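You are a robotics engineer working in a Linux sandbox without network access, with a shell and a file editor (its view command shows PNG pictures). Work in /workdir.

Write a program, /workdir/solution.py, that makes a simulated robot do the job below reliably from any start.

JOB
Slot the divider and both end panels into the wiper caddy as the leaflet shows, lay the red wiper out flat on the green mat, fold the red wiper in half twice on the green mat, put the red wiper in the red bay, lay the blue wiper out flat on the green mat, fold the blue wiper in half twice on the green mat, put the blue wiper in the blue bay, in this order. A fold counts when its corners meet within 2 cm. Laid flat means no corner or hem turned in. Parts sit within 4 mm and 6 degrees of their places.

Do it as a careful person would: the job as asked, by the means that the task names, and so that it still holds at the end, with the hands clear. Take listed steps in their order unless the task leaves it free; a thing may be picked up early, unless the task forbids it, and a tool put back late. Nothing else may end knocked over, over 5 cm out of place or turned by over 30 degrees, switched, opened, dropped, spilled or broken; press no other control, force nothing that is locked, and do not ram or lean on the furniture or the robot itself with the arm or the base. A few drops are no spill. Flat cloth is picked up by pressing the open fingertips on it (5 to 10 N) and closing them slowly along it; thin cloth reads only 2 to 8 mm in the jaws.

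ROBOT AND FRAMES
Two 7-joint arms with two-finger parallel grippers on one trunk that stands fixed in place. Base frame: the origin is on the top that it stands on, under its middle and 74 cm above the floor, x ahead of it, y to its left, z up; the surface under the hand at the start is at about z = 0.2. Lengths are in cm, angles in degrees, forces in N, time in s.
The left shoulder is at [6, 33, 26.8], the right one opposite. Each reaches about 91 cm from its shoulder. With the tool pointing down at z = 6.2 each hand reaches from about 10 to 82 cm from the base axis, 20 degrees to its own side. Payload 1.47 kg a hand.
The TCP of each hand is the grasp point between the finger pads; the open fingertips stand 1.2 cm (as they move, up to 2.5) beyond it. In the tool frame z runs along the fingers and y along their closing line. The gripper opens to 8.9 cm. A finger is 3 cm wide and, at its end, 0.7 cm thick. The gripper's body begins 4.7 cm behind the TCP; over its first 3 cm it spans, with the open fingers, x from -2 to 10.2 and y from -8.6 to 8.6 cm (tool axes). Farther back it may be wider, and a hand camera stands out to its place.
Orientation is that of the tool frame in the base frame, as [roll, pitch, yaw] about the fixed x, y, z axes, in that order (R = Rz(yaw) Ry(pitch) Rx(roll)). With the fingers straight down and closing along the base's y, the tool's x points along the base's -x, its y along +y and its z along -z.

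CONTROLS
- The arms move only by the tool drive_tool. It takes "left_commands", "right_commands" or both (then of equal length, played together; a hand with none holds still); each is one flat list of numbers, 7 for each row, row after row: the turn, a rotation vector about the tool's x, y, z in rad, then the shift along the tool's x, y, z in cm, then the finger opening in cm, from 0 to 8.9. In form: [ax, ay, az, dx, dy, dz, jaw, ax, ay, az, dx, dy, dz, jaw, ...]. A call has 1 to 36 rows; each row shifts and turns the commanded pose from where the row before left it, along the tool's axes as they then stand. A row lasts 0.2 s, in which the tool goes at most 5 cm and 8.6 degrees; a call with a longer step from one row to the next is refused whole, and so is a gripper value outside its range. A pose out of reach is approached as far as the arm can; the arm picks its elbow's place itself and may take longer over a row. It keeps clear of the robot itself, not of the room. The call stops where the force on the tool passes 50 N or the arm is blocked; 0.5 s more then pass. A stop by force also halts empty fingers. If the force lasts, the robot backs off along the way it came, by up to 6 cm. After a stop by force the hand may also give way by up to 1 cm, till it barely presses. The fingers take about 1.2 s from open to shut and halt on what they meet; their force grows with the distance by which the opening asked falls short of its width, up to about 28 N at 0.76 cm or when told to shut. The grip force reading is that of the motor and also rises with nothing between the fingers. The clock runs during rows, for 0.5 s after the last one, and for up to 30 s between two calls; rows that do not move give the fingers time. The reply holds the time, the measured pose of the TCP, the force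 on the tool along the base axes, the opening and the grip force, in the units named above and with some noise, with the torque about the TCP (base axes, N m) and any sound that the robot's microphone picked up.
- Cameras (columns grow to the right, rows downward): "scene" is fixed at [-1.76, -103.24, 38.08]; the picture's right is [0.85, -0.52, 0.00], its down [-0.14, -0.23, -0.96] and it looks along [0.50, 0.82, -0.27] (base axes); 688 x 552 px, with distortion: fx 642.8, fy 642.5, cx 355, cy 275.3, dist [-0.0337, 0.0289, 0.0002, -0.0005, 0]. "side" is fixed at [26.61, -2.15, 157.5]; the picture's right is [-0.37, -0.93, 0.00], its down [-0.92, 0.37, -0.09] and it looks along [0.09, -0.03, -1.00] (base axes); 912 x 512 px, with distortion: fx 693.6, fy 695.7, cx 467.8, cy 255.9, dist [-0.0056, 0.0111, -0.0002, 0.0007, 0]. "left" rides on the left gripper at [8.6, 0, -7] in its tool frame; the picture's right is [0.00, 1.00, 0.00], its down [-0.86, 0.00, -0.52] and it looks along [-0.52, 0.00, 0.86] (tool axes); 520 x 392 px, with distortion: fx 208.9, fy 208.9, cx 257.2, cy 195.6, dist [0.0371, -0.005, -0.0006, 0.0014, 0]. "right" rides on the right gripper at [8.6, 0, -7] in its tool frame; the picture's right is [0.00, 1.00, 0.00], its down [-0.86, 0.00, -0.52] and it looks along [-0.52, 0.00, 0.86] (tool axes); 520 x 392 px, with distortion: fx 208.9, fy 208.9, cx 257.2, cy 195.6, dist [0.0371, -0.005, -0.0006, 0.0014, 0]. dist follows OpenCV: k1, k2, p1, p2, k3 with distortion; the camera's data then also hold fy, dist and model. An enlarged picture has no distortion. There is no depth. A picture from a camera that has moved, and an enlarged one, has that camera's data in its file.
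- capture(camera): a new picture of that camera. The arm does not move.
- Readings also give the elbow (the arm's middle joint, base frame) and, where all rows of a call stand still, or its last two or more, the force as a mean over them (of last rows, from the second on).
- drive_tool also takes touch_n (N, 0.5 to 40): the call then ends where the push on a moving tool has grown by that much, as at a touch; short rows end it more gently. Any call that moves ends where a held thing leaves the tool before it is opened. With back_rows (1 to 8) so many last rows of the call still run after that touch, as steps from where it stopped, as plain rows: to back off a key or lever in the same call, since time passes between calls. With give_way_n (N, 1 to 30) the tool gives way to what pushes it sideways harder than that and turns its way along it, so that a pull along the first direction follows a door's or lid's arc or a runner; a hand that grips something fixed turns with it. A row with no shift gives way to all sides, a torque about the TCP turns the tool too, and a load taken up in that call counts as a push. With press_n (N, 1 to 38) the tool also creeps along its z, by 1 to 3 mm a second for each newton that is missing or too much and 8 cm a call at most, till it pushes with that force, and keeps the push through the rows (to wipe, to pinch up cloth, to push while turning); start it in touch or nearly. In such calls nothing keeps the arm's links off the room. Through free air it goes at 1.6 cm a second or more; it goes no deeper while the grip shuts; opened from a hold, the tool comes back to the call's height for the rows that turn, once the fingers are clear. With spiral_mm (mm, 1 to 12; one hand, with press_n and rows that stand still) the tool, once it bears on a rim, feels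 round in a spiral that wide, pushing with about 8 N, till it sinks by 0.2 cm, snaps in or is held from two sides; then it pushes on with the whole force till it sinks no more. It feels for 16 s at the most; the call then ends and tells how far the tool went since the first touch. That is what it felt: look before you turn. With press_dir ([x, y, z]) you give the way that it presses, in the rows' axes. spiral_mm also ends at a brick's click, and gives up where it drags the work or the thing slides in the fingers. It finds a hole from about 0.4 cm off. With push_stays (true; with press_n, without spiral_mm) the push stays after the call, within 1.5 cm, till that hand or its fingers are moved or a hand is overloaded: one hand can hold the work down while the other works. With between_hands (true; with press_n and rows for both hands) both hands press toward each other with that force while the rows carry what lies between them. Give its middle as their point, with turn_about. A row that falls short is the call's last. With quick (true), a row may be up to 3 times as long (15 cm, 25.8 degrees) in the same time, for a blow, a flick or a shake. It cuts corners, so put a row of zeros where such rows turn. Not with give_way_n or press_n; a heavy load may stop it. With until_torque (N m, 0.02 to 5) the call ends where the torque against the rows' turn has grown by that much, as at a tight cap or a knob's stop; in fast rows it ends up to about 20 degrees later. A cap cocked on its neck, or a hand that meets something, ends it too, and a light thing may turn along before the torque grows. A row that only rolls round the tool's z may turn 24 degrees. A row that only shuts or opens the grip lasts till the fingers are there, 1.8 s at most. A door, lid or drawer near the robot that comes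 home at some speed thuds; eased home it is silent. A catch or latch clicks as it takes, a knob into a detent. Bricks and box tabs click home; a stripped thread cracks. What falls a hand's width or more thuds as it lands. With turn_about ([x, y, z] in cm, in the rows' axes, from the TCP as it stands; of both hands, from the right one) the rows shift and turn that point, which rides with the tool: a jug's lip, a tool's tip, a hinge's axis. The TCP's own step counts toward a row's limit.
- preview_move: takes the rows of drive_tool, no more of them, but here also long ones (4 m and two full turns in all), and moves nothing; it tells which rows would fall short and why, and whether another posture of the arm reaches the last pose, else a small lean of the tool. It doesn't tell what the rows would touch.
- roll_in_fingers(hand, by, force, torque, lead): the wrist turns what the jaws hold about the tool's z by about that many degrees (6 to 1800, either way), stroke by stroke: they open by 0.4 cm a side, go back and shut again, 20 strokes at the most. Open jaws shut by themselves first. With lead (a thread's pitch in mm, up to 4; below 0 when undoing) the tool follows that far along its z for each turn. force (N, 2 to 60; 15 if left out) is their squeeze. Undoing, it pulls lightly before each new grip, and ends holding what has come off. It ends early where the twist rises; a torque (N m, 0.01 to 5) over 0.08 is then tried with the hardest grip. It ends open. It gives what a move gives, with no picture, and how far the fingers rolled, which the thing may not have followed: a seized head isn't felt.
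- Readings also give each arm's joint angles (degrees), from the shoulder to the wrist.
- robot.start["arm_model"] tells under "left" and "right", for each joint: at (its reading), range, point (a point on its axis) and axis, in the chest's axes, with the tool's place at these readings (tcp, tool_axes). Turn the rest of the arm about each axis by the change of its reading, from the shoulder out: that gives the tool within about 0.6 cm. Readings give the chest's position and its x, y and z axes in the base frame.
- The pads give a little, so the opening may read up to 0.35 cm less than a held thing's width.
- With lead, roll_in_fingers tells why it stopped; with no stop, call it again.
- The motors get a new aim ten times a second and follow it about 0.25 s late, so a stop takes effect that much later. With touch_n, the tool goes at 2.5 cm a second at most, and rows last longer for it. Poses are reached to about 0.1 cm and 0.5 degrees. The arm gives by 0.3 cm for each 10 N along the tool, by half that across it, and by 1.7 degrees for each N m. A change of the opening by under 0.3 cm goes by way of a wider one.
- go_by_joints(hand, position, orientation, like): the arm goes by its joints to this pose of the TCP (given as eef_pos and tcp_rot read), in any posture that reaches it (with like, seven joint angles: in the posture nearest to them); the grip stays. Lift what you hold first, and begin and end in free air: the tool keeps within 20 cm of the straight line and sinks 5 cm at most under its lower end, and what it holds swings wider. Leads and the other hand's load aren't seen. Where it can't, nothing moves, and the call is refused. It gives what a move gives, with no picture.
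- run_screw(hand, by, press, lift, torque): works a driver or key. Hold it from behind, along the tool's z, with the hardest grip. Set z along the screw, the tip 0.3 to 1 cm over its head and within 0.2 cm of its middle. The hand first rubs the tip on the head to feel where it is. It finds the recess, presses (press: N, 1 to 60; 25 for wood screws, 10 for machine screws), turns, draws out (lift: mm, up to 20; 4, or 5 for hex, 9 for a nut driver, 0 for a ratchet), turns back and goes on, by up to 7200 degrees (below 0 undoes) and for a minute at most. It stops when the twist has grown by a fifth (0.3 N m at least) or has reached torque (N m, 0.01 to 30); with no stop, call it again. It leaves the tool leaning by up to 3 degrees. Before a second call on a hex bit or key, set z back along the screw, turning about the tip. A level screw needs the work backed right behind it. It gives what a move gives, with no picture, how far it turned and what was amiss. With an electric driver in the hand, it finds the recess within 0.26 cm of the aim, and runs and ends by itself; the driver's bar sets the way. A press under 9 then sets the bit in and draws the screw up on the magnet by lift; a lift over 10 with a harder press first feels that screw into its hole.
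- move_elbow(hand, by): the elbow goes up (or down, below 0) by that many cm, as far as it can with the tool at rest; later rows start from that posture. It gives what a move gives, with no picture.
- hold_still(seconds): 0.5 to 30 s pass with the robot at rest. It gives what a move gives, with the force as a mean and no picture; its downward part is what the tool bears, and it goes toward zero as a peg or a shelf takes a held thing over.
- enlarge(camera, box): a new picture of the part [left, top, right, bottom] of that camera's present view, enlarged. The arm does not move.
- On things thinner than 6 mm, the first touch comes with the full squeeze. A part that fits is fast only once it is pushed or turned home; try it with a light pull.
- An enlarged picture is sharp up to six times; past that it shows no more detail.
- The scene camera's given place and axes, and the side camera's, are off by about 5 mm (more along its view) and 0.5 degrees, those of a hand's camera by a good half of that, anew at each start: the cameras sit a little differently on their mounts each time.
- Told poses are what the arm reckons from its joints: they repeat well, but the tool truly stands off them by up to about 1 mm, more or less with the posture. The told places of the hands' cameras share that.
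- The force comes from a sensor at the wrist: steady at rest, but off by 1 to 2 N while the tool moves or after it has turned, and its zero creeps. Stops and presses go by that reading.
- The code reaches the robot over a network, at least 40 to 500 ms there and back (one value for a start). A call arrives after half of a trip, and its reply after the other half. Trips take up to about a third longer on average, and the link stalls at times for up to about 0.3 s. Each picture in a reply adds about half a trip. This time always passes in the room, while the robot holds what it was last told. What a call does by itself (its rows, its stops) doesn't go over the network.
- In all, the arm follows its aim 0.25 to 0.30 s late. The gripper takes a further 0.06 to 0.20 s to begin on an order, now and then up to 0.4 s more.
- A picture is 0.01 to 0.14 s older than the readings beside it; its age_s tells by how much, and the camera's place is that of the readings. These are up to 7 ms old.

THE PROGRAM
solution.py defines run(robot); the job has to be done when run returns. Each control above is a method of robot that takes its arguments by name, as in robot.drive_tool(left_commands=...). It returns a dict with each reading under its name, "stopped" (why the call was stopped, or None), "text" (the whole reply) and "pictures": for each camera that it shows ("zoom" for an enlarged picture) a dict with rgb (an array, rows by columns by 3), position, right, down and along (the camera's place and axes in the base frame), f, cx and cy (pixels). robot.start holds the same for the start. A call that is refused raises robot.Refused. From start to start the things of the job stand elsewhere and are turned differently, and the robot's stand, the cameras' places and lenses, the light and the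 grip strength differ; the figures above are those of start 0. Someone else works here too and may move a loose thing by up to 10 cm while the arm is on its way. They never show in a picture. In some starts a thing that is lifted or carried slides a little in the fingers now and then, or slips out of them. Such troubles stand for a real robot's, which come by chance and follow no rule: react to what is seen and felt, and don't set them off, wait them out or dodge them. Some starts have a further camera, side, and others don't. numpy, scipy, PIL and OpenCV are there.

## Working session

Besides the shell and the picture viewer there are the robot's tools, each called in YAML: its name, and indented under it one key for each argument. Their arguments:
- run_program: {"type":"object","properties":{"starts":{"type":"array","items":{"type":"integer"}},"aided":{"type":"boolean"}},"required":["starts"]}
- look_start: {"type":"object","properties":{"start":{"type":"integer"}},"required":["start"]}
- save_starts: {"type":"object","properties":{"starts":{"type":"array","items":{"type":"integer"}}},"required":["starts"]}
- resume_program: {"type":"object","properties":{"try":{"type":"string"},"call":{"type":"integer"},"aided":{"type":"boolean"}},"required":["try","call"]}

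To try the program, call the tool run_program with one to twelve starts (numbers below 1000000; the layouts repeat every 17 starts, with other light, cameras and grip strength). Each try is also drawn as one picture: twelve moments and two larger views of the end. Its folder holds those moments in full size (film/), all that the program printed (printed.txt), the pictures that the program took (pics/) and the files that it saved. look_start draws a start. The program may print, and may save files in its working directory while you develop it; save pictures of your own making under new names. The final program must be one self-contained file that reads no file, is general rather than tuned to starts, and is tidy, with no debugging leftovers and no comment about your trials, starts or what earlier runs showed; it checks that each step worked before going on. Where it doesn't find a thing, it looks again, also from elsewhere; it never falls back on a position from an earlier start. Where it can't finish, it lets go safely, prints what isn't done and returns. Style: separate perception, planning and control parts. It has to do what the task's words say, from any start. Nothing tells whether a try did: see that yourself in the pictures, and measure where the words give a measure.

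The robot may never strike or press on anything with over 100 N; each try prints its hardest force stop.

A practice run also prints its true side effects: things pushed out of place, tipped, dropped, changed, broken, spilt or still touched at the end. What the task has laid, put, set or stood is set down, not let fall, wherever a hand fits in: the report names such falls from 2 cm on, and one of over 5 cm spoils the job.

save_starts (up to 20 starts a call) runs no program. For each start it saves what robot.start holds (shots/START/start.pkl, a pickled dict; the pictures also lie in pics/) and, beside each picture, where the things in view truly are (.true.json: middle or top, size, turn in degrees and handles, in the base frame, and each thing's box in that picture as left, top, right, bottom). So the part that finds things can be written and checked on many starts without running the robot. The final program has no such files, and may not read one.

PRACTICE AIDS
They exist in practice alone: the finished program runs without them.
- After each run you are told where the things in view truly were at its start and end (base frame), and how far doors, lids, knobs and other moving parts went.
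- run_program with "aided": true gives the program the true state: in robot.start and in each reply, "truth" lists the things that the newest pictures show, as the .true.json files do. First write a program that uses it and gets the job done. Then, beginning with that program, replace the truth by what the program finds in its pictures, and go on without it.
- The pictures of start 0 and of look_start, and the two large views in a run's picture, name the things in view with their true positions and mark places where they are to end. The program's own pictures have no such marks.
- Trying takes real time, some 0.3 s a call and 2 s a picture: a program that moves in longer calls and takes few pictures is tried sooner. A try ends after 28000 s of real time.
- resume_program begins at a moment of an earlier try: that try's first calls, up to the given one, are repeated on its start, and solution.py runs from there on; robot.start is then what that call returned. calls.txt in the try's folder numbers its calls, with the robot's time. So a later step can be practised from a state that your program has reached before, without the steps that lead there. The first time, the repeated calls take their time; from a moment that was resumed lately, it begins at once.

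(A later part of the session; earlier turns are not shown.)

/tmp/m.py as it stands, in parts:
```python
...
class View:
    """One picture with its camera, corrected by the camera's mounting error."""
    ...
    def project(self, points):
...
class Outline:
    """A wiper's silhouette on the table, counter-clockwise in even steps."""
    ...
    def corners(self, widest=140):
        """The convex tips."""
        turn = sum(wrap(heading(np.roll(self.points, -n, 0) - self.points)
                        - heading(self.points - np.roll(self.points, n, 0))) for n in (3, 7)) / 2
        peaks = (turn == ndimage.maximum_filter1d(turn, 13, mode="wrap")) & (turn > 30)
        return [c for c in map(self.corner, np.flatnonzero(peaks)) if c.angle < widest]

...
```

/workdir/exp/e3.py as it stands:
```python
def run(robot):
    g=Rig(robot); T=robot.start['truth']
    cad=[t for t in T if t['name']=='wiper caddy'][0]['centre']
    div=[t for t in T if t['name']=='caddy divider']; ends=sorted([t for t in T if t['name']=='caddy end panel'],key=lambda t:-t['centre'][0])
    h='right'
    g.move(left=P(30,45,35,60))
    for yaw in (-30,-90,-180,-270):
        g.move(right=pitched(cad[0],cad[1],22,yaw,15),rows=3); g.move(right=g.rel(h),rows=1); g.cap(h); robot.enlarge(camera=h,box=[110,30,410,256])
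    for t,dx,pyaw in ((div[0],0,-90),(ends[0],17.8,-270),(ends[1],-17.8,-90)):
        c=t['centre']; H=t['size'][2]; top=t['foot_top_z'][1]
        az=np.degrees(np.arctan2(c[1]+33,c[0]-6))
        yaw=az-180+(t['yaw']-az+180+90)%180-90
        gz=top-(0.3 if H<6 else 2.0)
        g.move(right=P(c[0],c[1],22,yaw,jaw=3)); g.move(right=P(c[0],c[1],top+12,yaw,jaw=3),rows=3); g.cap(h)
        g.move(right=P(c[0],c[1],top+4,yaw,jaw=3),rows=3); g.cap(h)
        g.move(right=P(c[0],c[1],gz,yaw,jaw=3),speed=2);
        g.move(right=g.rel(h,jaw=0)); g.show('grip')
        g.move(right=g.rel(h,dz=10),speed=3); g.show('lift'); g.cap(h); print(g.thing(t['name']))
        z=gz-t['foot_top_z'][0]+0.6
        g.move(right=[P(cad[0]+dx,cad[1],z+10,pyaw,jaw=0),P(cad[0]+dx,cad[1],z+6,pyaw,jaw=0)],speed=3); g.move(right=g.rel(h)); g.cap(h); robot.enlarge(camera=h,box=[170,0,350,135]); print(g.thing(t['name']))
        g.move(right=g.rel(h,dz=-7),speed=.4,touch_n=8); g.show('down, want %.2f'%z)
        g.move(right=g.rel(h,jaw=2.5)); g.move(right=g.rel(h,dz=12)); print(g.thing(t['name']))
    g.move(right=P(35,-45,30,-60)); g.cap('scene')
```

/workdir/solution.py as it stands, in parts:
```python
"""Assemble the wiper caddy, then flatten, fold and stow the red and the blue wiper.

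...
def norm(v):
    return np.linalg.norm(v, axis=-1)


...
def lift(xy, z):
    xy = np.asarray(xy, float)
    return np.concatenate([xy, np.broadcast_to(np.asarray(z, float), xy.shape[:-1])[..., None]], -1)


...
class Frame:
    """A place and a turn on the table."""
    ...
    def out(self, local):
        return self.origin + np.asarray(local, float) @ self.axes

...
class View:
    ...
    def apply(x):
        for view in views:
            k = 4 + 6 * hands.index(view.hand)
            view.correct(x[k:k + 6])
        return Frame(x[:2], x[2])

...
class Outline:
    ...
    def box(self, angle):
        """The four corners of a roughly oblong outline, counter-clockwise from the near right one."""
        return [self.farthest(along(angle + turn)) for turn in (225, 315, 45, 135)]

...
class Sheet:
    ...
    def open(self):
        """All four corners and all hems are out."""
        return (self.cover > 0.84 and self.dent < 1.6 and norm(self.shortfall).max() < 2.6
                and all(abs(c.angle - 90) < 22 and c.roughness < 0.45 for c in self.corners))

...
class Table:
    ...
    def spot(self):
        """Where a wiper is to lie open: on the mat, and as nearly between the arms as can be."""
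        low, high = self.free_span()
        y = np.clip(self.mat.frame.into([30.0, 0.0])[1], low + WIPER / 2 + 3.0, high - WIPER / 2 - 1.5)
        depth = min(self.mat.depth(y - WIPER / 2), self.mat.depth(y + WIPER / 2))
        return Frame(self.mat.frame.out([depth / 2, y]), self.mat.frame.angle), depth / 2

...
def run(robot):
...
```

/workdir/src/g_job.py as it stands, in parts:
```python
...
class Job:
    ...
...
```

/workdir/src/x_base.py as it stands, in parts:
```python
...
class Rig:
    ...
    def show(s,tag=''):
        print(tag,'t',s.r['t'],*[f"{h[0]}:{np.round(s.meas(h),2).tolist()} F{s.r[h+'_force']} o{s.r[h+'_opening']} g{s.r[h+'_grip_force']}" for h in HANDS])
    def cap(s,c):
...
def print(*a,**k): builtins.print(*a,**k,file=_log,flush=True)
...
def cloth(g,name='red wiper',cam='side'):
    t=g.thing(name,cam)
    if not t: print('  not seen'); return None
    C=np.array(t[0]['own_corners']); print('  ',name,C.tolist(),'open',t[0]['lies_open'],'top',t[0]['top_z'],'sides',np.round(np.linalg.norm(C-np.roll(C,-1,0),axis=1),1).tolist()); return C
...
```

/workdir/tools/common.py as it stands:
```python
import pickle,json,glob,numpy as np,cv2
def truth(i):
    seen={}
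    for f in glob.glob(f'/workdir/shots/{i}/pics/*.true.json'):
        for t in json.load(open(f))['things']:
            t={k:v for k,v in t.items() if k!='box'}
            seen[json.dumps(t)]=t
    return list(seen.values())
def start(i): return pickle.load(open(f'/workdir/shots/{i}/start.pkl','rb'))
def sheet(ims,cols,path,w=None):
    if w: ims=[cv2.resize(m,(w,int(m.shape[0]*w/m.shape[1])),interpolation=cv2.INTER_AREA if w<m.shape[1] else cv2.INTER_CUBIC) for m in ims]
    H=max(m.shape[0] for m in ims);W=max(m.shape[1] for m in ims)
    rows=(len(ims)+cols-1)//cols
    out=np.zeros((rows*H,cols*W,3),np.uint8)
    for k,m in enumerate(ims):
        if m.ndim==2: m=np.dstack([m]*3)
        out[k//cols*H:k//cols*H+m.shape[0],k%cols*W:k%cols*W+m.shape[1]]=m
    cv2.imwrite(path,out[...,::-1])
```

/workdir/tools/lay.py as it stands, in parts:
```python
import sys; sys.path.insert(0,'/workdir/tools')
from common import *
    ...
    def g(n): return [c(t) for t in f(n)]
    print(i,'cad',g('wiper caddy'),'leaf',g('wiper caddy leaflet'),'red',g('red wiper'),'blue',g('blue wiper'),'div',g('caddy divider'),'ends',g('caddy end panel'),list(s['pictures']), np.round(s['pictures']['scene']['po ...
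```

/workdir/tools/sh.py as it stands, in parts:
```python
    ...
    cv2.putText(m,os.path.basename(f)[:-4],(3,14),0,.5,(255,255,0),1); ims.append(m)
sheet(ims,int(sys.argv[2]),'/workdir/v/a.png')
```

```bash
# ---------------------------------------------------------------- planning: panels

GRIP_DEPTH = {"divider": 0.3, "end panel": 2.0}
PANEL_JAW = 3.0


@dataclass
class Insertion:
    hand: str
    pick: np.ndarray
    place: np.ndarray


def panel_grip(hand, panel, flip, pitch, offset):
    yaw = wound(hand, panel.frame.origin, panel.frame.angle + flip)
    return pose(panel.frame.origin + offset * along(yaw), panel.top - GRIP_DEPTH[panel.kind], yaw, PANEL_JAW,
                leaning(along(yaw), pitch))


def seated(table, kind, slot):
    return Panel(kind, Frame(table.caddy.out([slot, 0.0]), table.caddy.angle + 90), CADDY_FLOOR)


def insertions(table, panel, slot):
    """Ways to take a panel to its slot, as (hand, flip at the pick, flip at the slot, pitch, offset), easiest first."""
    goal, ways = seated(table, panel.kind, slot), []
    for hand, take, put, pitch in itertools.product(HANDS, (0, 180), (0, 180), (0, 12, -12, 24, -20, 34)):
        offset = np.sign(pitch) * max(0.0, abs(pitch) - 12) / 10
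        ends = panel_grip(hand, panel, take, pitch, offset), panel_grip(hand, goal, put, pitch, offset)
        if all(table.roomy(p, caddy=False) and twist(hand, p) < 160 and abs(strain(hand, p)) < 2 for p in ends):
            cost = (abs(pitch) / 6 + abs(ends[0][3] - ends[1][3]) / 90 + 3 * (hand == "left")
                    + sum(2 * abs(strain(hand, p)) + max(0, twist(hand, p) - 110) / 15 for p in ends))
            ways.append((cost, (hand, take, put, pitch, offset)))
    return [way for _, way in sorted(ways, key=lambda way: way[0])]


# ---------------------------------------------------------------- planning: wipers

PINCH_WIDTH, PINCH_DEPTH, PINCH_INSET = 3.2, 2.5, 1.8
HELD_DEPTH = PINCH_DEPTH + PINCH_WIDTH / 2


def hem_grips(first, second, depth=PINCH_DEPTH):
    """Both hands' pinches at the ends of a hem, the cameras outboard, and the way out of the cloth."""
    u = unit(second.point - first.point)
    inward = across(u)
    places = [first.point + PINCH_INSET * u + depth * inward, second.point - PINCH_INSET * u + depth * inward]
    right, left = sorted(places, key=lambda place: place[1])
    turn = float(heading(left - right)) - 90
    return {"left": pose(left, TIP_ON_CLOTH, 270 + turn, PINCH_WIDTH),
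            "right": pose(right, TIP_ON_CLOTH, -270 + turn, PINCH_WIDTH)}, -inward


def abreast(frame, half, way, lean=0.0):
    """Paths for two hands side by side, through (x, z) in a frame."""
    return {hand: [eased(hand, pose(frame.out([x, SIDE[hand] * half]), z, 270 * SIDE[hand] + frame.angle, 0.0,
                                    leaning(along(frame.angle), lean * np.clip((z - 6) / 18, 0, 1))))
                   for x, z in way] for hand in HANDS}


def laying_way(room, direction, drag):
    """(x, z) of a hem that is lowered and drawn along, so that the wiper ends flat round x = 0."""
    land = -WIPER / 2 - drag if direction > 0 else -min(WIPER / 2 + 1.0, room - 1.2)
    end = WIPER / 2 - HELD_DEPTH + (0.0 if direction > 0 else np.clip(room - WIPER / 2 - 0.6, 0.0, 1.5))
    way = [(land, 30.0), (land, 27.0), (land + 4, 24.6), (end - 3.0, 6.5), (end, 3.2)]
    return [(direction * x, z) for x, z in way]


def kite_way(table, hand, grip, outward, direction):
    """One hand's path that hangs a wiper from a corner and lays it out along the mat."""
    spot, _ = table.spot()
    low, _ = table.free_span()
    start = max(low + 4.0 - table.mat.frame.into(spot.origin)[1], -19.0)
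    tail, head = (start, start + 36.0) if direction > 0 else (start + 40.0, start + 3.0)
    turn = wrap(spot.angle + 90 * direction - heading(outward))
    yaw = wound(hand, spot.origin, grip[3] + turn)
    raised = grip[:2] + [min(0.0, 0.6 * (spot.origin[0] - grip[0])), 0.0]
    way = [(grip[:2], 8.0, grip[3]), (raised, 30.0, grip[3]), ([spot.origin[0], raised[1]], 44.0, (grip[3] + yaw) / 2),
           (spot.out([0, tail - direction]), 44.0, yaw), (spot.out([0, tail]), 38.0, yaw),
           (spot.out([0, tail + 8 * direction]), 31.0, yaw), (spot.out([0, head - 4 * direction]), 6.5, yaw),
           (spot.out([0, head]), 3.2, yaw)]
    return [eased(hand, pose(xy, z, a, 0.0)) for xy, z, a in way]
E
cat > src/f_rig.py <<'E'


# ---------------------------------------------------------------- control: arms and cameras

ZOOM_BOX = [90, 0, 430, 256]


def rows_of(poses):
    rows = []
    for a, b in zip(poses, poses[1:]):
        back = attitude(a).inv()
        rows += [*(back * attitude(b)).as_rotvec(), *back.apply(b[:3] - a[:3]), np.clip(b[6], 0, OPEN)]
    return [float(value) for value in rows]


class Rig:
    """Moves the arms through poses, and takes pictures."""

    def __init__(self, robot):
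        self.robot, self.reply, self.at = robot, robot.start, {}
        self.errors = {hand: np.zeros(6) for hand in HANDS}
        self.eyes = [hand for hand in ("right", "left") if is_usable(robot.start["pictures"][hand])]
        for hand in HANDS:
            winding = SIDE[hand] * (180 + self.reply[hand + "_joint angles"][6])
            self.at[hand] = pose((0, 0), 0, azimuth(hand, self.reply[hand + "_eef_pos"]) + winding,
                                 min(OPEN, self.opening(hand)))
            self.at[hand] = self.measured(hand)

    def measured(self, hand):
        rotation = Rotation.from_euler("xyz", self.reply[hand + "_tcp_rot"], degrees=True)
        return pose_from(self.reply[hand + "_eef_pos"], rotation, self.at[hand])

    def opening(self, hand):
        return self.reply[hand + "_opening"]

    def holds(self, hand):
        return self.at[hand][6] == 0 and self.opening(hand) > 0.08

    def steps(self, paths, speed, turn, rows):
        """The paths, cut into steps that the hands take together."""
        poses = {hand: [self.at[hand]] for hand in paths}
        for goals in zip(*(np.atleast_2d(path) for path in paths.values())):
            gaps = [goal - poses[hand][-1] for hand, goal in zip(paths, goals)]
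            count = max(max(norm(gap[:3]) / speed, (abs(gap[3]) + norm(gap[4:6])) / turn) for gap in gaps)
            count = max(rows, int(np.ceil(count - 1e-6)))
            for hand, gap, goal in zip(paths, gaps, goals):
                poses[hand] += [goal - gap * k / count for k in reversed(range(count))]
        return poses

    def can(self, paths):
        """Whether the arms reach all of the paths without meeting each other."""
        poses = self.steps(paths, speed=40.0, turn=70.0, rows=1)
        try:
            reply = self.robot.preview_move(**{hand + "_commands": rows_of(poses[hand][:37]) for hand in paths})
        except self.robot.Refused:
            return False
        return "fall short" not in reply["text"]

    def move(self, paths, speed=4.5, turn=8.0, rows=1, **options):
        """Follow the paths; tells whether a wanted touch ended the move."""
        poses = self.steps(paths, speed, turn, rows)
        for first in range(0, len(next(iter(poses.values()))) - 1, 36):
            part = {hand: poses[hand][first:first + 37] for hand in paths}
            try:
                self.reply = self.robot.drive_tool(**{hand + "_commands": rows_of(part[hand]) for hand in part}, **options)
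            except self.robot.Refused as refusal:
                raise Trouble(f"a move was refused: {refusal}") from refusal
            stopped, missed = self.reply["stopped"], False
            for hand in part:
                self.at[hand] = part[hand][-1].copy()
                there = self.measured(hand)
                off = norm(there[:3] - self.at[hand][:3]) > 1.2 or norm(there[3:6] - self.at[hand][3:6]) > 6
                missed |= off and "press_n" not in options
                if stopped or off or "press_n" in options:
                    self.at[hand] = there
            if stopped and "touch_n" in options and "left the tool" not in stopped:
                return True
            if stopped or missed:
                raise Trouble(stopped or "a pose was out of reach")
        return False

    def shift(self, hands, xy=(0.0, 0.0), dz=0.0, z=None, jaw=None, **options):
        return self.move({hand: moved(self.at[hand], xy, dz, z, jaw) for hand in hands}, **options)

    def routes(self, goals, height=TRAVEL_HEIGHT):
        return {hand: route(hand, self.at[hand], goal, height) for hand, goal in goals.items()}

    def travel(self, goals, height=TRAVEL_HEIGHT):
        paths = self.routes(goals, height)
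        useful = [k for k in range(4) if k == 3 or any(
            norm(path[k][:6] - (path[k - 1] if k else self.at[hand])[:6]) > 0.05 for hand, path in paths.items())]
        self.move({hand: [path[k] for k in useful] for hand, path in paths.items()})

    def make_room(self, hand, places):
        """Take the other hand out of the way if it is near any of the places."""
        other = OTHER[hand]
        nearest = max(SIDE[other] * place[1] for place in [self.at[hand], *places])
        if SIDE[other] * self.at[other][1] - nearest < 30 and norm(self.at[other][:2] - resting(other)[:2]) > 3:
            rest = resting(other)
            rest[3] = np.clip(self.at[other][3], rest[3] - 90, rest[3] + 90)
            self.travel({other: rest})

    def view(self, hand, box=ZOOM_BOX):
        if box is None:
            return View(self.robot.capture(camera=hand)["pictures"][hand], hand, self.errors[hand])
        return View(self.robot.enlarge(camera=hand, box=list(box))["pictures"]["zoom"], hand, self.errors[hand])

    def look(self, table, target, height, yaws=(0, 90, 180, 270), hands=HANDS, box=ZOOM_BOX):
        """A picture of a place from above, by the camera that gets there most easily."""
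        options = []
        for hand, yaw in itertools.product([h for h in self.eyes if h in hands] or self.eyes, yaws):
            p = viewpoint(hand, np.asarray(target, float), height, yaw)
            if table.roomy(p) and twist(hand, p) < 165:
                cost = (norm(p[:3] - self.at[hand][:3]) / 20 + abs(p[3] - self.at[hand][3]) / 40
                        + abs(norm(p[4:6]) - LOOK_PITCH) / 2 + max(0, twist(hand, p) - 130) / 10)
                options.append((cost, hand, p))
        for _, hand, p in sorted(options, key=lambda option: option[0]):
            self.make_room(hand, [p])
            if self.can(self.routes({hand: p})):
                self.travel({hand: p})
                self.shift([hand])
                return self.view(hand, box)
        raise Trouble("no camera gets a view of the place")

    # ------------------------------------------------------------ control: cloth in the fingers

    def touch_down(self, grips, force=7.0):
        """From a little above, set the open fingertips on the cloth and press."""
        self.move({hand: [moved(p, dz=1.5), p] for hand, p in grips.items()}, speed=2.5, rows=2)
        self.shift(grips, rows=3, press_n=force)

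    def pinch(self, grips):
        self.travel({hand: moved(p, dz=6.0) for hand, p in grips.items()})
        self.touch_down(grips)
        self.shift(grips, dz=-0.01, jaw=0.0, press_n=7.0)
        self.shift(grips, dz=1.0, rows=3)
        if not all(self.holds(hand) for hand in grips):
            raise Trouble("the pinch missed the cloth")

    def tauten(self, force=2.0, most=2.0):
        """Draw the hands apart till the cloth between them pulls; gives half their distance."""
        u = unit(self.at["left"][:2] - self.at["right"][:2])
        self.move({hand: moved(self.at[hand], SIDE[hand] * most * u) for hand in HANDS}, speed=0.3, touch_n=force)
        return norm(self.at["left"][:2] - self.at["right"][:2]) / 2 - 0.1

    def smooth_out(self, hands, outward, width=PINCH_WIDTH - 0.2):
        """Open on the mat, the inner finger at rest, so that the outer one irons the pinch flat."""
        self.shift(hands, rows=3, press_n=4.0)
        self.shift(hands, outward * width / 2, jaw=width, rows=10, press_n=4.0)
        self.shift(hands, dz=6.0)

    def stroke(self, hand, start, by):
        """Slide the uppermost layer of cloth with the fingertips."""
        self.travel({hand: moved(start, dz=4.0)}, height=9.0)
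        self.touch_down({hand: start}, force=4.0)
        self.shift([hand], by, speed=0.5, press_n=4.0)
        self.shift([hand], dz=5.0)
E
cat > src/g_job.py <<'E'


# ---------------------------------------------------------------- the job: survey and assembly

class Job:
    def __init__(self, robot):
        self.rig, self.table = Rig(robot), Table()
        self.loose = []

    def retry(self, step, *arguments, tries=3):
        for attempt in range(tries):
            try:
                return step(*arguments)
            except Trouble as trouble:
                self.let_go()
                if attempt == tries - 1:
                    raise trouble

    def let_go(self):
        """Set down whatever the hands hold, open them and lift them clear."""
        rig = self.rig
        shut = [hand for hand in HANDS if rig.at[hand][6] < 2.0]
        holding = [hand for hand in shut if rig.opening(hand) > 0.08]
        steps = []
        if holding and self.table.mat:
            spot, _ = self.table.spot()
            middle = np.mean([rig.at[hand][:2] for hand in holding], 0)
            if max(rig.at[hand][2] for hand in holding) > 7:
                steps.append(lambda: rig.shift(holding, spot.origin - middle, speed=2.5))
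            steps.append(lambda: rig.shift(holding, z=3.4, speed=0.5, touch_n=6.0))
        steps.append(lambda: shut and rig.shift(shut, jaw=3.5, rows=4))
        steps += [lambda hand=hand: rig.at[hand][2] < TRAVEL_HEIGHT and rig.shift([hand], z=TRAVEL_HEIGHT) for hand in HANDS]
        for step in steps:
            try:
                step()
            except Trouble:
                continue

    def survey(self):
        """Find the caddy, and by its labels the true place of each hand's camera."""
        rig, table, views = self.rig, self.table, []
        rig.travel({hand: viewpoint(hand, np.array([34.0, 30.0 * SIDE[hand]]), 44, -20 * SIDE[hand] + 40 * SIDE[hand])
                    for hand in HANDS}, height=30.0)
        sightings = itertools.chain(
            (rig.view(hand, None) for hand in rig.eyes),
            (rig.look(table, (36.0, y), 44, box=None) for y in (-45.0, -15.0, 15.0, 45.0)))
        table.caddy = next(filter(None, map(find_caddy, sightings)), None)
        if table.caddy is None:
            raise Trouble("the caddy was not found")
        for hand in rig.eyes:
            stations = ((90, 27), (180, 36), (270, 27)) if hand == rig.eyes[0] else ((90, 32),)
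            for turn, height in stations:
                try:
                    views.append(rig.look(table, table.caddy.origin, height, [table.caddy.angle + SIDE[hand] * turn], [hand]))
                except Trouble:
                    continue
                if len(views) == 1:
                    table.caddy = find_caddy(views[0]) or table.caddy
        table.caddy, rig.errors, _ = calibrate(views, table.caddy, rig.errors)

    def look_over_mat(self, turns=(270, 0), shift=0.0):
        rig, table = self.rig, self.table
        views = [rig.look(table, table.caddy.out([-9.0 + shift, 27.0 + 5 * k]), 40, [table.caddy.angle + turn, table.caddy.angle + turn + 180], box=None)
                 for k, turn in enumerate(turns)]
        table.mat = find_mat(views, table.caddy)
        self.loose = find_panels(views, table.beside_caddy)

    def inspect(self, hand, panel, grip):
        """Look down on a panel from over the grip; gives where it stands now."""
        rig = self.rig
        p = viewpoint(hand, panel.frame.origin, panel.top + 19.0, grip[3])
        rig.travel({hand: p})
        rig.shift([hand])
        view = rig.view(hand)
        place = np.append(panel.frame.origin, panel.frame.angle)
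        found = refine_panel([EdgeMap(view, 2.0)], panel.kind, place, panel.floor, (0.7,))
        place = np.append(found.frame.origin, found.frame.angle)
        return refine_panel([EdgeMap(view, 0.8)], panel.kind, place, panel.floor, (0.35, 0.15, 0.06))

    def insert(self, kind, slot):
        rig, table = self.rig, self.table
        for shift in (0.0, -8.0, 6.0):
            if any(panel.kind == kind for panel in self.loose):
                break
            self.look_over_mat(shift=shift)
        candidates, self.loose = self.loose, []
        goal = seated(table, kind, slot)
        panel = max((p for p in candidates if p.kind == kind), key=lambda p: p.frame.origin[0] * np.sign(slot), default=None)
        if panel is None:
            raise Trouble(f"no standing {kind} was found")
        for hand, take, put, pitch, offset in insertions(table, panel, slot)[:16]:
            pick, place = panel_grip(hand, panel, take, pitch, offset), panel_grip(hand, goal, put, pitch, offset)
            rig.make_room(hand, [pick, place])
            if rig.can({hand: route(hand, rig.at[hand], pick) + route(hand, pick, place, pick[2] + 10.5)}):
                break
        else:
            raise Trouble(f"the {kind} is out of reach")
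        found = self.inspect(hand, panel, pick)
        if found.score < 0.3:
            raise Trouble(f"the {kind} has been moved")
        pick = panel_grip(hand, found, take, pitch, offset)
        rig.travel({hand: moved(pick, dz=7.0)})
        if rig.move({hand: pick}, speed=1.0, touch_n=8.0):
            raise Trouble(f"the fingers met something at the {kind}")
        rig.shift([hand], jaw=0.0)
        rig.shift([hand], rows=2)
        if not rig.holds(hand):
            raise Trouble(f"the fingers missed the {kind}")
        pick[6] = place[6] = 0.0
        rig.move({hand: route(hand, pick, moved(place, dz=6.2), pick[2] + 10.5)}, speed=3.0, turn=7.0)
        self.seat(hand, place)
        rig.shift([hand], jaw=2.5)
        rig.shift([hand], dz=9.0)
        self.loose = [p for p in candidates if p is not panel]

    def seat(self, hand, place):
        """Lower a held panel into its slot, feeling round for the slot if it lands on the rim."""
        rig = self.rig
        axes = self.table.caddy.axes
        for offset in ((0, 0), (0, 0.35), (0, -0.35), (0.35, 0), (-0.35, 0), (0, 0.7), (0, -0.7)):
            aim = moved(place, np.array(offset) @ axes)
            rig.move({hand: moved(aim, dz=6.2)})
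            rig.move({hand: moved(aim, dz=-1.0)}, speed=0.4, touch_n=8.0)
            if rig.at[hand][2] < place[2] + 0.4:
                return
            rig.shift([hand], z=place[2] + 6.2, speed=1.5)
        raise Trouble("the panel does not go into its slot")

    def assemble(self):
        self.retry(self.look_over_mat)
        for kind, slot in (("divider", 0.0), ("end panel", SLOT_PITCH), ("end panel", -SLOT_PITCH)):
            self.retry(self.insert, kind, slot, tries=4)

    # ------------------------------------------------------------ the job: laying a wiper flat

    def see_wiper(self, colour, yaws=(0, 90, 180, 270)):
        """The wiper's outline from above, looked for round the mat if it is not where it was."""
        rig, table = self.rig, self.table
        spot, _ = table.spot()
        beside = [table.mat.frame.out([x, 14.0]) for x in (12.0, 26.0)]
        places = [table.sighted[colour]] if colour in table.sighted else []
        for place in places + beside + [spot.origin, table.mat.frame.out([15.0, 30.0])]:
            outline = None
            for box, height in ((ZOOM_BOX, 38), (ZOOM_BOX, 38), (None, 46)):
                try:
                    view = rig.look(table, place, height, [spot.angle + yaw for yaw in yaws], box=box)
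                except Trouble:
                    break
                outline = find_wiper(view, colour, table.beside_caddy)
                if outline is None or (outline.whole and norm(outline.middle - place) < 7):
                    break
                place = outline.middle
            if outline is not None:
                table.sighted[colour] = outline.middle
                return outline
        raise Trouble(f"the {colour} wiper was not found")

    def draw_out(self, colour, outline, choice):
        """Hang the wiper from one tip and lay it out along the mat, which brings out its corners."""
        rig, table = self.rig, self.table
        tips = sorted(outline.corners(), key=lambda c: c.doubt - norm(c.point - outline.middle) / 6)
        for tip in tips[choice % max(1, min(2, len(tips))):] + tips[:1]:
            place, options = tip.point + 2.9 * tip.inward, []
            for hand, flip, direction in itertools.product(HANDS, (90, -90), (1, -1)):
                grip = pose(place, TIP_ON_CLOTH, wound(hand, place, heading(tip.inward) + flip), PINCH_WIDTH)
                way = kite_way(table, hand, grip, -tip.inward, direction)
                if strain(hand, grip) == 0 and all(table.roomy(p) and twist(hand, p) < 160 for p in [grip, *way]):
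                    cost = (abs(way[-1][3] - grip[3]) + abs(grip[3] - rig.at[hand][3]) + 3 * norm(way[3][4:6])
                            + 10 * norm(way[-1][4:6]) + 2 * norm(place - SHOULDER[hand]))
                    options.append((cost, hand, grip, way, direction))
            for _, hand, grip, way, direction in sorted(options, key=lambda option: option[0]):
                rig.make_room(hand, way)
                if rig.can({hand: route(hand, rig.at[hand], grip) + way}):
                    rig.pinch({hand: grip})
                    table.sighted[colour] = (way[4][:2] + way[-1][:2]) / 2
                    rig.move({hand: way[:4]}, speed=3.5)
                    rig.move({hand: way[4:]}, speed=2.2)
                    rig.smooth_out([hand], direction * along(table.mat.frame.angle + 90))
                    return
        raise Trouble("no tip of the wiper is in reach")

    def hem_plan(self, first, second):
        """The pinches at a hem and the way to lay the wiper from it, or None if the arms can't."""
        rig, table = self.rig, self.table
        spot, room = table.spot()
        grips, outward = hem_grips(first, second)
        direction = 1 if outward[0] > 0 else -1
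        if abs(outward[0]) < 0.4 or not all(
                table.roomy(p) and twist(hand, p) < 172 and strain(hand, p) == 0 for hand, p in grips.items()):
            return None
        half = WIPER / 2 - PINCH_INSET
        for drag, lean in ((7, 15), (4, 15), (4, 28), (1.5, 28), (0, 35)) if direction > 0 else ((0, 0),):
            way = laying_way(room, direction, drag)
            paths = abreast(spot, half, [(0.0, 24.0), *way], lean)
            if rig.can({hand: route(hand, rig.at[hand], grips[hand]) + paths[hand] for hand in HANDS}):
                return grips, way, lean, direction
        return None

    def hang_from_hem(self, grips, frame, x, lean=0.0, slack=2.0):
        """Pinch both ends of a hem and let the wiper hang free from it; gives half the hands' distance."""
        rig = self.rig
        rig.pinch(grips)
        half = norm(grips["left"][:2] - grips["right"][:2]) / 2
        start = frame.into((grips["left"][:2] + grips["right"][:2]) / 2)[0]
        rig.shift(HANDS, dz=4.0, speed=2.0)
        rig.move(abreast(frame, half, [(0.5 * start, 17.0), (0.0, 30.0), (x, 30.0)], lean), speed=2.5, turn=5.0)
        return rig.tauten(most=slack)

    def spread(self, colour, grips, way, lean, direction):
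        rig = self.rig
        spot, _ = self.table.spot()
        slack = (WIPER + 3 - 2 * PINCH_INSET - norm(grips["left"][:2] - grips["right"][:2])) / 2
        half = self.hang_from_hem(grips, spot, way[0][0], lean, max(slack, 1.5))
        self.table.sighted[colour] = spot.origin
        rig.move(abreast(spot, half, way[1:], lean), speed=1.8)
        rig.smooth_out(HANDS, direction * along(spot.angle))

    def tug(self, sheet):
        """Draw the corner that falls most short of the full square outward."""
        rig, table = self.rig, self.table
        outward = np.array([-c.inward for c in sheet.corners])
        for k in np.argsort(-(sheet.shortfall * outward).sum(1)):
            corner, gap = sheet.corners[k], sheet.shortfall[k]
            by = unit(unit(gap) + outward[k]) * np.clip(1.2 * norm(gap) + 0.4, 0.8, 2.5)
            place = corner.point + 2.0 * corner.inward
            options = [(hand, pose(place, TIP_ON_CLOTH, wound(hand, place, sheet.frame.angle + turn), 0.6))
                       for hand, turn in itertools.product(HANDS, (0, 90, 180, 270))]
            options.sort(key=lambda o: norm(place - SHOULDER[o[0]]) + abs(o[1][3] - rig.at[o[0]][3]) / 10)
            for hand, p in options:
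                if table.roomy(p) and table.roomy(moved(p, by)) and twist(hand, p) < 160:
                    rig.make_room(hand, [p])
                    if rig.can({hand: route(hand, rig.at[hand], p) + [moved(p, by)]}):
                        return rig.stroke(hand, p, by)
        raise Trouble("no corner of the wiper is in reach")

    def stand_by(self):
        """Both hands over the mat, side by side."""
        spot, _ = self.table.spot()
        self.rig.travel({hand: moved(path[0], jaw=PINCH_WIDTH) for hand, path in abreast(spot, 15.0, [(0.0, 18.0)]).items()})

    def flatten(self, colour):
        """Work on the wiper till it lies flat on the mat; gives it as it lies."""
        tugs = draws = spreads = 0
        for _ in range(24):
            try:
                outline = self.see_wiper(colour)
                sheet = read_sheet(outline)
                placed = sheet.open and self.table.on_mat(outline) and abs(sheet.frame.angle - self.table.mat.frame.angle) < 12
                if placed and (sheet.flat or (tugs >= 3 and sheet.cover > 0.93)):
                    return sheet
                if placed and tugs < 5:
                    tugs += 1
                    self.tug(sheet)
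                    continue
                tugs, plan = 0, None
                likely = [hem for hem in hems(outline) if hem[0] < 4.5 and norm(outline.middle - self.table.spot()[0].origin) < 20]
                if likely and spreads < 4:
                    self.stand_by()
                    likely.sort(key=lambda hem: hem[0] + 0.5 * (hem[2].point[1] < hem[1].point[1]))
                    plan = next(filter(None, (self.hem_plan(a, b) for _, a, b in likely[:3])), None)
                if plan:
                    spreads += 1
                    self.spread(colour, *plan)
                else:
                    draws, spreads = draws + 1, 0
                    self.draw_out(colour, outline, (draws - 1) // 2)
            except Trouble:
                self.let_go()
        raise Trouble(f"the {colour} wiper does not come to lie flat")

    # ------------------------------------------------------------ the job: folding and stowing

    def landed_end(self, colour, hand, frame, guess, half):
        """The two corners of the hanging wiper's end that lies on the mat, toward the frame's -x."""
        rig = self.rig
        rig.shift(HANDS)
        views = [rig.view(eye, None) for eye in ([hand] if hand in rig.eyes else rig.eyes)]
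        outline = find_wiper(views[0], colour, lambda xy: norm(xy - frame.out([guess + 8, 0])) < 30)
        if outline is None:
            raise Trouble("the wiper is not in sight")
        return [outline.farthest(along(frame.angle + 180 - 45 * s), frame.out([guess, s * half]), 8.0).point for s in (-1, 1)]

    def fold_once(self, colour, sheet, short=0.0):
        """Hang the wiper from its near hem, lay the lower half down and double the upper half back on it."""
        rig, table = self.rig, self.table
        spot, room = table.spot()
        grips, _ = hem_grips(sheet.corners[3], sheet.corners[0])
        self.stand_by()
        land = max(-room - 0.5, spot.into([21.0, spot.origin[1]])[0])
        half = self.hang_from_hem(grips, spot, land)
        rig.move(abreast(spot, half, [(land + x, z) for x, z in ((0, 27.3), (4, 25.3), (15, 22), (25.5, 12.5), (17.5, 12.2))]), speed=1.5)
        right = self.landed_end(colour, "right", spot, land + 6, WIPER / 2)[0]
        left = self.landed_end(colour, "left", spot, land + 6, WIPER / 2)[1]
        hem = Frame((left + right) / 2, float(heading(left - right)) - 90)
        if abs(norm(left - right) - WIPER) > 2.5:
            raise Trouble("the lower hem did not land straight")
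        rig.move(abreast(hem, half, [(3.8 + short + x, z) for x, z in ((5.5, 11), (2.5, 8), (0, 4.5), (0, 3.2))]), speed=1.5)
        rig.smooth_out(HANDS, -along(hem.angle))
        table.sighted[colour] = hem.out([WIPER / 4, 0])
        return hem
E
cat > src/z_dev.py <<'E'


# ---- development harness
import builtins, pickle, time, traceback
np.set_printoptions(precision=2, suppress=True, linewidth=200)
_log = open('log.txt', 'w'); DATA = []; STATE = {}
def log(*a): builtins.print('%6.1f' % STATE['job'].rig.reply['t'] if 'job' in STATE else '', *a, file=_log, flush=True)
def r1(v): return np.round(np.asarray(v, float), 1).tolist()
def r2(v): return np.round(np.asarray(v, float), 2).tolist()
def true(name):
    T = STATE.get('truth') or []
    return [t for t in (T['things'] if isinstance(T, dict) else T) if t['name'] == name]
def tc(colour):
    t = true(colour + ' wiper')
    return np.array(t[0]['own_corners']) if t else None
def tcs(colour):
    t = true(colour + ' wiper')
    if not t: return 'unseen'
    C = np.array(t[0]['own_corners']); D = norm(C[:, None] - C)
    return f"TRUE {r1(C)} open {t[0]['lies_open']} top {t[0]['top_z']} sides {r1([D[i, (i + 1) % 4] for i in range(4)])} max {D.max():.1f}"
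class Spy:
    def __init__(s, robot): s.r = robot; s.start = robot.start; s.Refused = robot.Refused; s.n = 0
    def __getattr__(s, k):
        def f(**kw):
            r = getattr(s.r, k)(**kw)
            if k in ('capture', 'enlarge'):
                STATE['truth'] = r.get('truth'); p = next(iter(r['pictures'].values())); s.n += 1
                rig = STATE['job'].rig
                DATA.append(dict(n=s.n, hand=kw['camera'], tag=STATE.get('tag'), t=rig.reply['t'], at={h: rig.at[h].copy() for h in HANDS}, err=rig.errors.get(kw['camera']), truth=r.get('truth'),
                                 pic={**p, 'rgb': cv2.imencode('.jpg', p['rgb'][..., ::-1], [1, 95, cv2.IMWRITE_JPEG_SAMPLING_FACTOR, cv2.IMWRITE_JPEG_SAMPLING_FACTOR_444])[1]}))
            elif k == 'preview_move':
                if 'fall short' in r['text']: log('      preview:', r['text'][:170].replace('\n', ' '))
            else:
                x = [l for l in r['text'].split('\n') if not l.startswith(('t:', 'left_', 'right_', 'chest', 'left joints', 'right joints', 'truth')) and 'changed by as much' not in l]
                if x: log('      !', ' | '.join(x)[:220])
            return r
        return f
def traced(cls, name, after=None):
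    f = getattr(cls, name)
    def g(self, *a, **k):
        old = STATE.get('tag'); STATE['tag'] = name if cls is Job else old
        if cls is Job and not after: log('>', name, *[x for x in a if isinstance(x, (str, int, float))])
        try: r = f(self, *a, **k)
        except Trouble as e: log('  TROUBLE in', name, e); raise
        finally: STATE['tag'] = old
        if after: log(' ', name, after(self, a, r))
        return r
    setattr(cls, name, g)
def _see(self, a, o):
    s = read_sheet(o); C = tc(a[0]); d = lambda c: r1(norm(C[:, :2] - c.point).min()) if C is not None else '?'
    DATA[-1]['outline'] = o.points; DATA[-1]['colour'] = a[0]
    return (f"#{DATA[-1]['n']} {DATA[-1]['hand'][0]} cover {s.cover:.3f} dent {s.dent:.1f} short {r1(norm(s.shortfall))} open {s.open} mat {self.table.on_mat(o)} whole {o.whole} tips {[(r1(c.doubt), d(c)) for c in o.corners()]} "
            f"hems {[(r1(h[0]), d(h[1]), d(h[2])) for h in hems(o)[:3]]}\n         {tcs(a[0])}")
def _ins(self, a, p):
    T = true('caddy ' + p.kind)
    if not T: return f'{p.score:.2f}'
    k = min(T, key=lambda t: norm(np.array(t['centre'][:2]) - p.frame.origin))
    return f"#{DATA[-1]['n']} {a[0]} {p.score:.2f} err {r2(Frame(np.array(k['centre'][:2]), k['yaw']).into(p.frame.origin))} {wrap(p.frame.angle - k['yaw'], 180):.1f} grip {r1(a[2])}"
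traced(Job, 'survey', lambda s, a, r: f"{r2(s.table.caddy.origin)} {s.table.caddy.angle:.2f} {({h: r2(e) for h, e in s.rig.errors.items()})}")
traced(Job, 'look_over_mat', lambda s, a, r: f"{r1(s.table.mat.frame.origin)} {s.table.mat.frame.angle:.1f} room {s.table.spot()[1]:.1f} spot {r1(s.table.spot()[0].origin)} {[(p.kind, r2(p.score), r1(p.frame.origin)) for p in s.loose]}")
traced(Job, 'see_wiper', _see); traced(Job, 'inspect', _ins)
traced(Job, 'seat', lambda s, a, r: f"off {r2(s.rig.at[a[0]][:3] - a[1][:3])}")
traced(Job, 'landed_end', lambda s, a, r: f"#{DATA[-1]['n']} {a[1]} {r1(r)} {tcs(a[0])}")
traced(Job, 'hem_plan', lambda s, a, r: r and f"lean {r[2]} dir {r[3]} way {r1(r[1])}")
for _n in ('insert', 'draw_out', 'spread', 'tug', 'flatten', 'fold_once', 'let_go'): traced(Job, _n)
traced(Rig, 'pinch', lambda s, a, r: {h: s.opening(h) for h in a[0]})
traced(Rig, 'tauten', lambda s, a, r: f"{2 * r:.1f}")
def run(robot):
    job = STATE['job'] = Job(Spy(robot)); t0 = time.time()
    try: experiment(job)
    except Exception: log(traceback.format_exc())
    log('end; real', round(time.time() - t0))
    pickle.dump(DATA, open('data.pkl', 'wb'))
E
cat > exp/f1.py <<'E'
def experiment(job):
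    job.survey(); job.assemble()
    sheet = job.flatten('red'); job.fold_once('red', sheet); job.see_wiper('red')
E
cat > tools/mk.sh <<'E'
cd /workdir; cat src/[a-h]_*.py src/z_dev.py exp/$1.py > solution.py; cat src/[a-h]_*.py > /tmp/m.py; python -c "
import ast,sys; ast.parse(open('solution.py').read()); sys.path.insert(0,'/tmp'); import m; print('ok')"; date
E
sh tools/mk.sh f1; python -m pyflakes solution.py 2>&1 | head
```

```text
ok
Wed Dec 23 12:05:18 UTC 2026
python3.13: No module named pyflakes
```

```bash
cd /workdir && sed -i 's/-20 \* SIDE\[hand\] + 40 \* SIDE\[hand\]/20 * SIDE[hand]/' src/g_job.py && cat > tools/mock.py <<'E'
import sys,os,importlib.util; sys.path.insert(0,'/workdir/tools')
from common import *
from scipy.spatial.transform import Rotation as R
os.makedirs('/tmp/mock',exist_ok=True); os.chdir('/tmp/mock')
spec=importlib.util.spec_from_file_location('sol','/workdir/solution.py'); S=importlib.util.module_from_spec(spec); sys.modules['sol']=S; spec.loader.exec_module(S)
class Mock:
    class Refused(Exception): pass
    def __init__(s,i):
        s.start=start(i); s.T=truth(i); s.t=0; s.p={h:np.array(s.start[h+'_eef_pos']) for h in S.HANDS}; s.R={h:R.from_euler('xyz',s.start[h+'_tcp_rot'],degrees=True) for h in S.HANDS}
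        s.j={h:8.9 for h in S.HANDS}; s.stage={'red':0,'blue':0}; s.cad=np.array(s.get('wiper caddy')[0]['centre'][:2]); s.cloth={}; s.held=None
        for c in s.stage: m=np.array(s.get(c+' wiper')[0]['centre'][:2]); s.cloth[c]=m+np.array([[8,-9],[8,-2],[5,5],[-2,9],[-7,2],[-4,-6],[1,-9]])
    def get(s,n): return [t for t in s.T if t['name']==n]
    def reply(s,stop=None):
        r={'t':s.t,'stopped':stop,'text':'t: ','pictures':{}}
        for h in S.HANDS: r.update({h+'_eef_pos':s.p[h].tolist(),h+'_tcp_rot':s.R[h].as_euler('xyz',degrees=True).tolist(),h+'_opening':max(s.j[h],.22),h+'_force':[0,0,0],h+'_moment':[0,0,0],h+'_grip_force':1})
        return r
    def drive_tool(s,**k):
        for h in S.HANDS:
            if h+'_commands' in k:
                rows=np.reshape(k[h+'_commands'],(-1,7)); assert 1<=len(rows)<=36; q=3 if k.get('quick') else 1
                for r in rows:
                    assert np.linalg.norm(r[3:6])<=5*q and np.degrees(np.linalg.norm(r[:3]))<=8.6*q,r
                    s.p[h]=s.p[h]+s.R[h].apply(r[3:6]); s.R[h]=s.R[h]*R.from_rotvec(r[:3])
                    if s.j[h]>0 and r[6]==0 and s.p[h][2]>4: s.held=min([t for t in s.T if t['name'].startswith('caddy ')],key=lambda t:np.linalg.norm(t['centre'][:2]-s.p[h][:2]))
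                    if s.held and s.j[h]==0 and r[6]>0: s.held.update(centre=[s.p[h][0],s.cad[1],3],yaw=90,foot_top_z=[.6,0]); s.held=None
                    s.j[h]=r[6]
        s.t+=.2*len(rows)+.6; return s.reply()
    def preview_move(s,**k): return {'text':'every row is in reach'}
    def pic(s,h,f,cx,cy):
        ax=s.R[h].apply([[0,1,0],[-.857,0,-.515],[-.515,0,.857]]); o=s.p[h]+s.R[h].apply([8.6,0,-7]); im=np.full((392,520,3),110,np.uint8)
        def poly(P,z,col):
            P=np.array(P,float); P=P if P.shape[1]==3 else S.lift(P,z); P=np.concatenate([np.linspace(a,b,20) for a,b in zip(P,np.roll(P,-1,0))]); c=(P-o)@ax.T; c[:,2]=np.maximum(c[:,2],1)
            cv2.fillPoly(im,[np.int32(np.clip(c[:,:2]/c[:,2:]*f+[cx,cy],-9000,9000)*16)],col,cv2.LINE_AA,4)
        Q=np.array([[-1,-1],[1,-1],[1,1],[-1,1]]); poly(s.cad+[5.8,22]+Q*[25.8,32.5],.2,(55,90,60)); poly(s.cad+Q*[19.5,9.3],.6,(125,125,125))
        poly(s.cad+[-8.9,0]+Q*[5.5,6.5],.6,(170,60,50)); poly(s.cad+[8.9,0]+Q*[5.5,6.5],.6,(55,90,150))
        L=s.get('wiper caddy leaflet')[0]; F=S.Frame(np.array(L['centre'][:2]),L['yaw']%180-90); poly(S.lift(F.out(Q*[9.6,21]),[.2,20,20,.2]),0,(200,190,170))
        for t in s.T:
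            if t['name'].startswith('caddy '):
                F=S.Frame(np.array(t['centre'][:2]),t['yaw']); z=t['foot_top_z'][0]; H=t['size'][2]; poly(F.out(Q*[7.5,1.4]),z+.25,(190,190,190)); poly(S.lift(F.out(Q*[8.9,0]),[z,z,z+H,z+H]),0,(90,90,90)); poly(F.out(Q*[8.9,.15]),z+H,(230,230,230))
        for c,col in (('red',(170,60,55)),('blue',(55,90,150))): poly(s.cloth[c],.45,col)
        return dict(rgb=im,position=o,right=ax[0],down=ax[1],along=ax[2],f=f,cx=cx,cy=cy)
    def capture(s,camera): return {'pictures':{camera:s.pic(camera,209,257,196)}}
    def enlarge(s,camera,box): k=520/(box[2]-box[0]); return {'pictures':{'zoom':s.pic(camera,209*k,(257-box[0])*k,(196-box[1])*k)}}
M=Mock(int(sys.argv[1])); Q=np.array([[-1,-1],[1,-1],[1,1],[-1,1.]])
def hook(name,fn,before=False):
    if not hasattr(S.Job,name): return
    f=getattr(S.Job,name)
    def g(self,*a,**k):
        if before: fn(self,a,None)
        r=f(self,*a,**k)
        if not before: fn(self,a,r)
        return r
    setattr(S.Job,name,g)
def setc(c,P): M.cloth[c]=P; M.last=c
sp=lambda j:j.table.spot()[0]
hook('draw_out',lambda j,a,r:setc(a[0],sp(j).out([[0,19],[-9.5,-6],[0,-18],[9.5,-6]])))
hook('spread',lambda j,a,r:setc(a[0],sp(j).out(Q*13.75+[[1,1],[0,0],[0,0],[0,0]])))
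hook('tug',lambda j,a,r:setc(M.last,sp(j).out(Q*13.75)))
hook('landed_end',lambda j,a,r:setc(a[0],a[2].out((Q+[1,0])*[7,a[4]]+[a[3],0])),True)
hook('fold_once',lambda j,a,r:setc(a[0],r.out((Q+[1,0])*[6.9,13.75])))
S.run(M); print(open('log.txt').read())
E
sh tools/mk.sh f1; python tools/mock.py 0 | cut -c1-220; for i in 1 4 6 7; do python tools/mock.py $i | grep -A12 -E 'TROUBLE|Traceback|end;' | cut -c1-200 | head -20; done
```

```text
ok
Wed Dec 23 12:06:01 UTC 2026
  21.8   survey [41.5, -41.0] -0.00 {'left': [-0.02, 0.02, 0.03, -0.05, -0.04, 0.0], 'right': [-0.02, -0.01, -0.01, 0.01, -0.03, -0.02]}
  29.4   look_over_mat [21.5, 13.5] -0.0 room 14.7 spot [36.2, -1.7] [('end panel', 0.75, [41.1, -18.8]), ('end panel', 0.68, [24.3, -4.5]), ('divider', 0.62, [24.1, -22.0]), ('divider', 0.39, [22.8, 6.0])]
  29.4 > insert divider 0.0
  37.4   inspect 0.52
  51.6   seat off [0.0, 0.0, -1.0]
  53.4 > insert end panel 17.8
  60.8   inspect 0.57
  74.6   seat off [0.0, 0.0, -1.0]
  76.4 > insert end panel -17.8
  81.6   inspect 0.47
  96.2   seat off [0.0, 0.0, -1.0]
  98.0 > flatten red
 104.4   see_wiper #12 l cover 0.253 dent 4.2 short [12.8, 11.3, 10.3, 11.9] open False mat False whole True tips [(0.3, '?'), (0.4, '?'), (1.6, '?')] hems [(6.5, '?', '?'), (10.0, '?', '?')]
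         unseen
 104.4 > draw_out red 0
 113.2   pinch {'left': 0.22}
 131.2   see_wiper #13 l cover 0.470 dent 9.5 short [9.7, 9.2, 13.0, 14.8] open False mat False whole True tips [(0.6, '?'), (1.4, '?'), (1.9, '?'), (1.5, '?')] hems [(1.8, '?', '?'), (1.8, '?', '?')]
         unseen
 139.8   hem_plan lean 15 dir 1 way [[-20.8, 30.0], [-20.8, 27.0], [-16.8, 24.6], [6.6, 6.5], [9.6, 3.2]]
 139.8 > spread red 15 1
 146.2   pinch {'left': 0.22, 'right': 0.22}
 154.2   tauten 26.7
 171.8   see_wiper #14 r cover 0.970 dent 0.1 short [1.0, 0.3, 0.3, 0.4] open True mat True whole True tips [(0.2, '?'), (0.3, '?'), (0.2, '?'), (0.4, '?')] hems [(0.5, '?', '?'), (0.5, '?', '?'), (0.6, '?', '?')]
         unseen
 171.8 > tug
 182.8   see_wiper #15 r cover 1.006 dent 0.1 short [0.0, 0.1, 0.0, 0.1] open True mat True whole True tips [(0.2, '?'), (0.2, '?'), (0.2, '?'), (0.2, '?')] hems [(0.5, '?', '?'), (0.5, '?', '?'), (0.5, '?', '?')]
         unseen
 182.8 > fold_once red
 192.0   pinch {'left': 0.22, 'right': 0.22}
 199.2   tauten 27.8
 206.4   landed_end #16 right [[26.8, -15.4], [26.7, 12.4]] unseen
 207.2   landed_end #17 left [[27.1, -15.8], [27.1, 11.9]] unseen
 220.8   see_wiper #18 r cover 0.506 dent 0.1 short [6.8, 6.8, 6.8, 6.8] open False mat True whole True tips [(0.3, '?'), (0.4, '?'), (0.3, '?'), (0.2, '?')] hems [(0.6, '?', '?'), (0.7, '?', '?')]
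         unseen
 220.8 end; real 2

 222.2 end; real 2

 231.4 end; real 2

 227.4 end; real 2

  83.4   TROUBLE in insert the end panel has been moved
  83.4 > let_go
  83.4 > insert end panel -17.8
  93.0   look_over_mat [16.5, 3.7] -0.0 room 16.0 spot [32.5, -11.6] [('end panel', 0.73, [21.8, -24.5]), ('end panel', 0.42, [18.8, -20.7])]
 100.6   inspect 0.05
 100.6   TROUBLE in insert the end panel has been moved
 100.6 > let_go
 100.6 > insert end panel -17.8
 110.2   look_over_mat [16.5, 3.7] -0.0 room 16.0 spot [32.5, -11.6] [('end panel', 0.73, [21.8, -24.5]), ('end panel', 0.42, [18.8, -20.7])]
 117.8   inspect 0.05
 117.8   TROUBLE in insert the end panel has been moved
 117.8 > let_go
 117.8 > insert end panel -17.8
 127.4   look_over_mat [16.5, 3.7] -0.0 room 16.0 spot [32.5, -11.6] [('end panel', 0.73, [21.8, -24.5]), ('end panel', 0.42, [18.8, -20.7])]
 135.0   inspect 0.05
 135.0   TROUBLE in insert the end panel has been moved
 135.0 > let_go
 135.0 Traceback (most recent call last):
  File "/workdir/solution.py", line 1361, in run
    try: experiment(job)
```

```bash
cd /workdir && cat > tools/dv.py <<'E'
import sys,glob,os; sys.path[:0]=['/workdir/tools','/tmp']
from common import *
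import m
def load(d):
    D=pickle.load(open(d+'/data.pkl','rb'))
    for e in D: e['pic']['rgb']=cv2.imdecode(e['pic']['rgb'],1)[...,::-1].copy()
    return D
def view(e): return m.View(e['pic'],e['hand'] if e['hand'] in m.HANDS else None,e['err'])
def dirs(p): return [p] if p.startswith('/') else sorted(glob.glob(f'/workdir/runs/{p}*'),key=lambda d:(os.path.basename(d)[:3],int(d.split('start')[-1])))
def draw(e,label):
    im=e['pic']['rgb'].copy(); v=view(e); T=e['truth'] or []; T=T['things'] if isinstance(T,dict) else T
    if e.get('outline') is not None and not os.environ.get('RAW'):
        for c in m.Outline(e['outline']).corners(): cv2.circle(im,tuple(int(a) for a in v.project(m.lift(c.point,.45))),7,(255,255,255),1)
    for t in T:
        if 'own_corners' in t and not os.environ.get('RAW'):
            for k,c in enumerate(t['own_corners']):
                p=tuple(int(a) for a in v.project(np.array(c))); cv2.circle(im,p,2,(255,255,0),-1); cv2.putText(im,str(k),(p[0]+4,p[1]),0,.45,(255,255,0),1)
    cv2.putText(im,f"{label}#{e['n']}{e['hand'][0]} {e['tag']}",(3,20),0,.7,(255,255,0),2); return im
if __name__=='__main__':
    # dv.py cols width run:selector ...   selector = tags or numbers, comma separated
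    ims=[]
    for a in sys.argv[3:]:
        p,sel=a.split(':'); sel=sel.split(',')
        for d in dirs(p):
            if os.path.exists(d+'/data.pkl'): ims+=[draw(e,d.split('start')[-1][-6:]) for e in load(d) if str(e['n']) in sel or e['tag'] in sel or any('-' in s and int(s.split('-')[0])<=e['n']<=int(s.split('-')[1]) for s in sel)]
    print(len(ims)); sheet(ims,int(sys.argv[1]),'/workdir/v/a.png',int(sys.argv[2]))
E
python tools/dv.py 3 400 /tmp/mock:inspect; python - <<'E'
import sys; sys.path[:0]=['/workdir/tools']
from dv import *
for e in load('/tmp/mock'):
    if e['tag']=='inspect': print(e['hand'],np.round(e['at'][e['hand']],1))
E
```

```text
6
right [  27.2  -19.3   15.6 -266.1  -12.    -0.8    8.9]
right [  39.7  -15.5   19.1 -282.9  -11.7    2.7    8.9]
right [  18.6  -13.7   19.1 -268.6  -12.    -0.3    8.9]
right [  18.6  -13.7   19.1 -268.6  -12.    -0.3    8.9]
right [  18.6  -13.7   19.1 -268.6  -12.    -0.3    8.9]
right [  18.6  -13.7   19.1 -268.6  -12.    -0.3    8.9]
```

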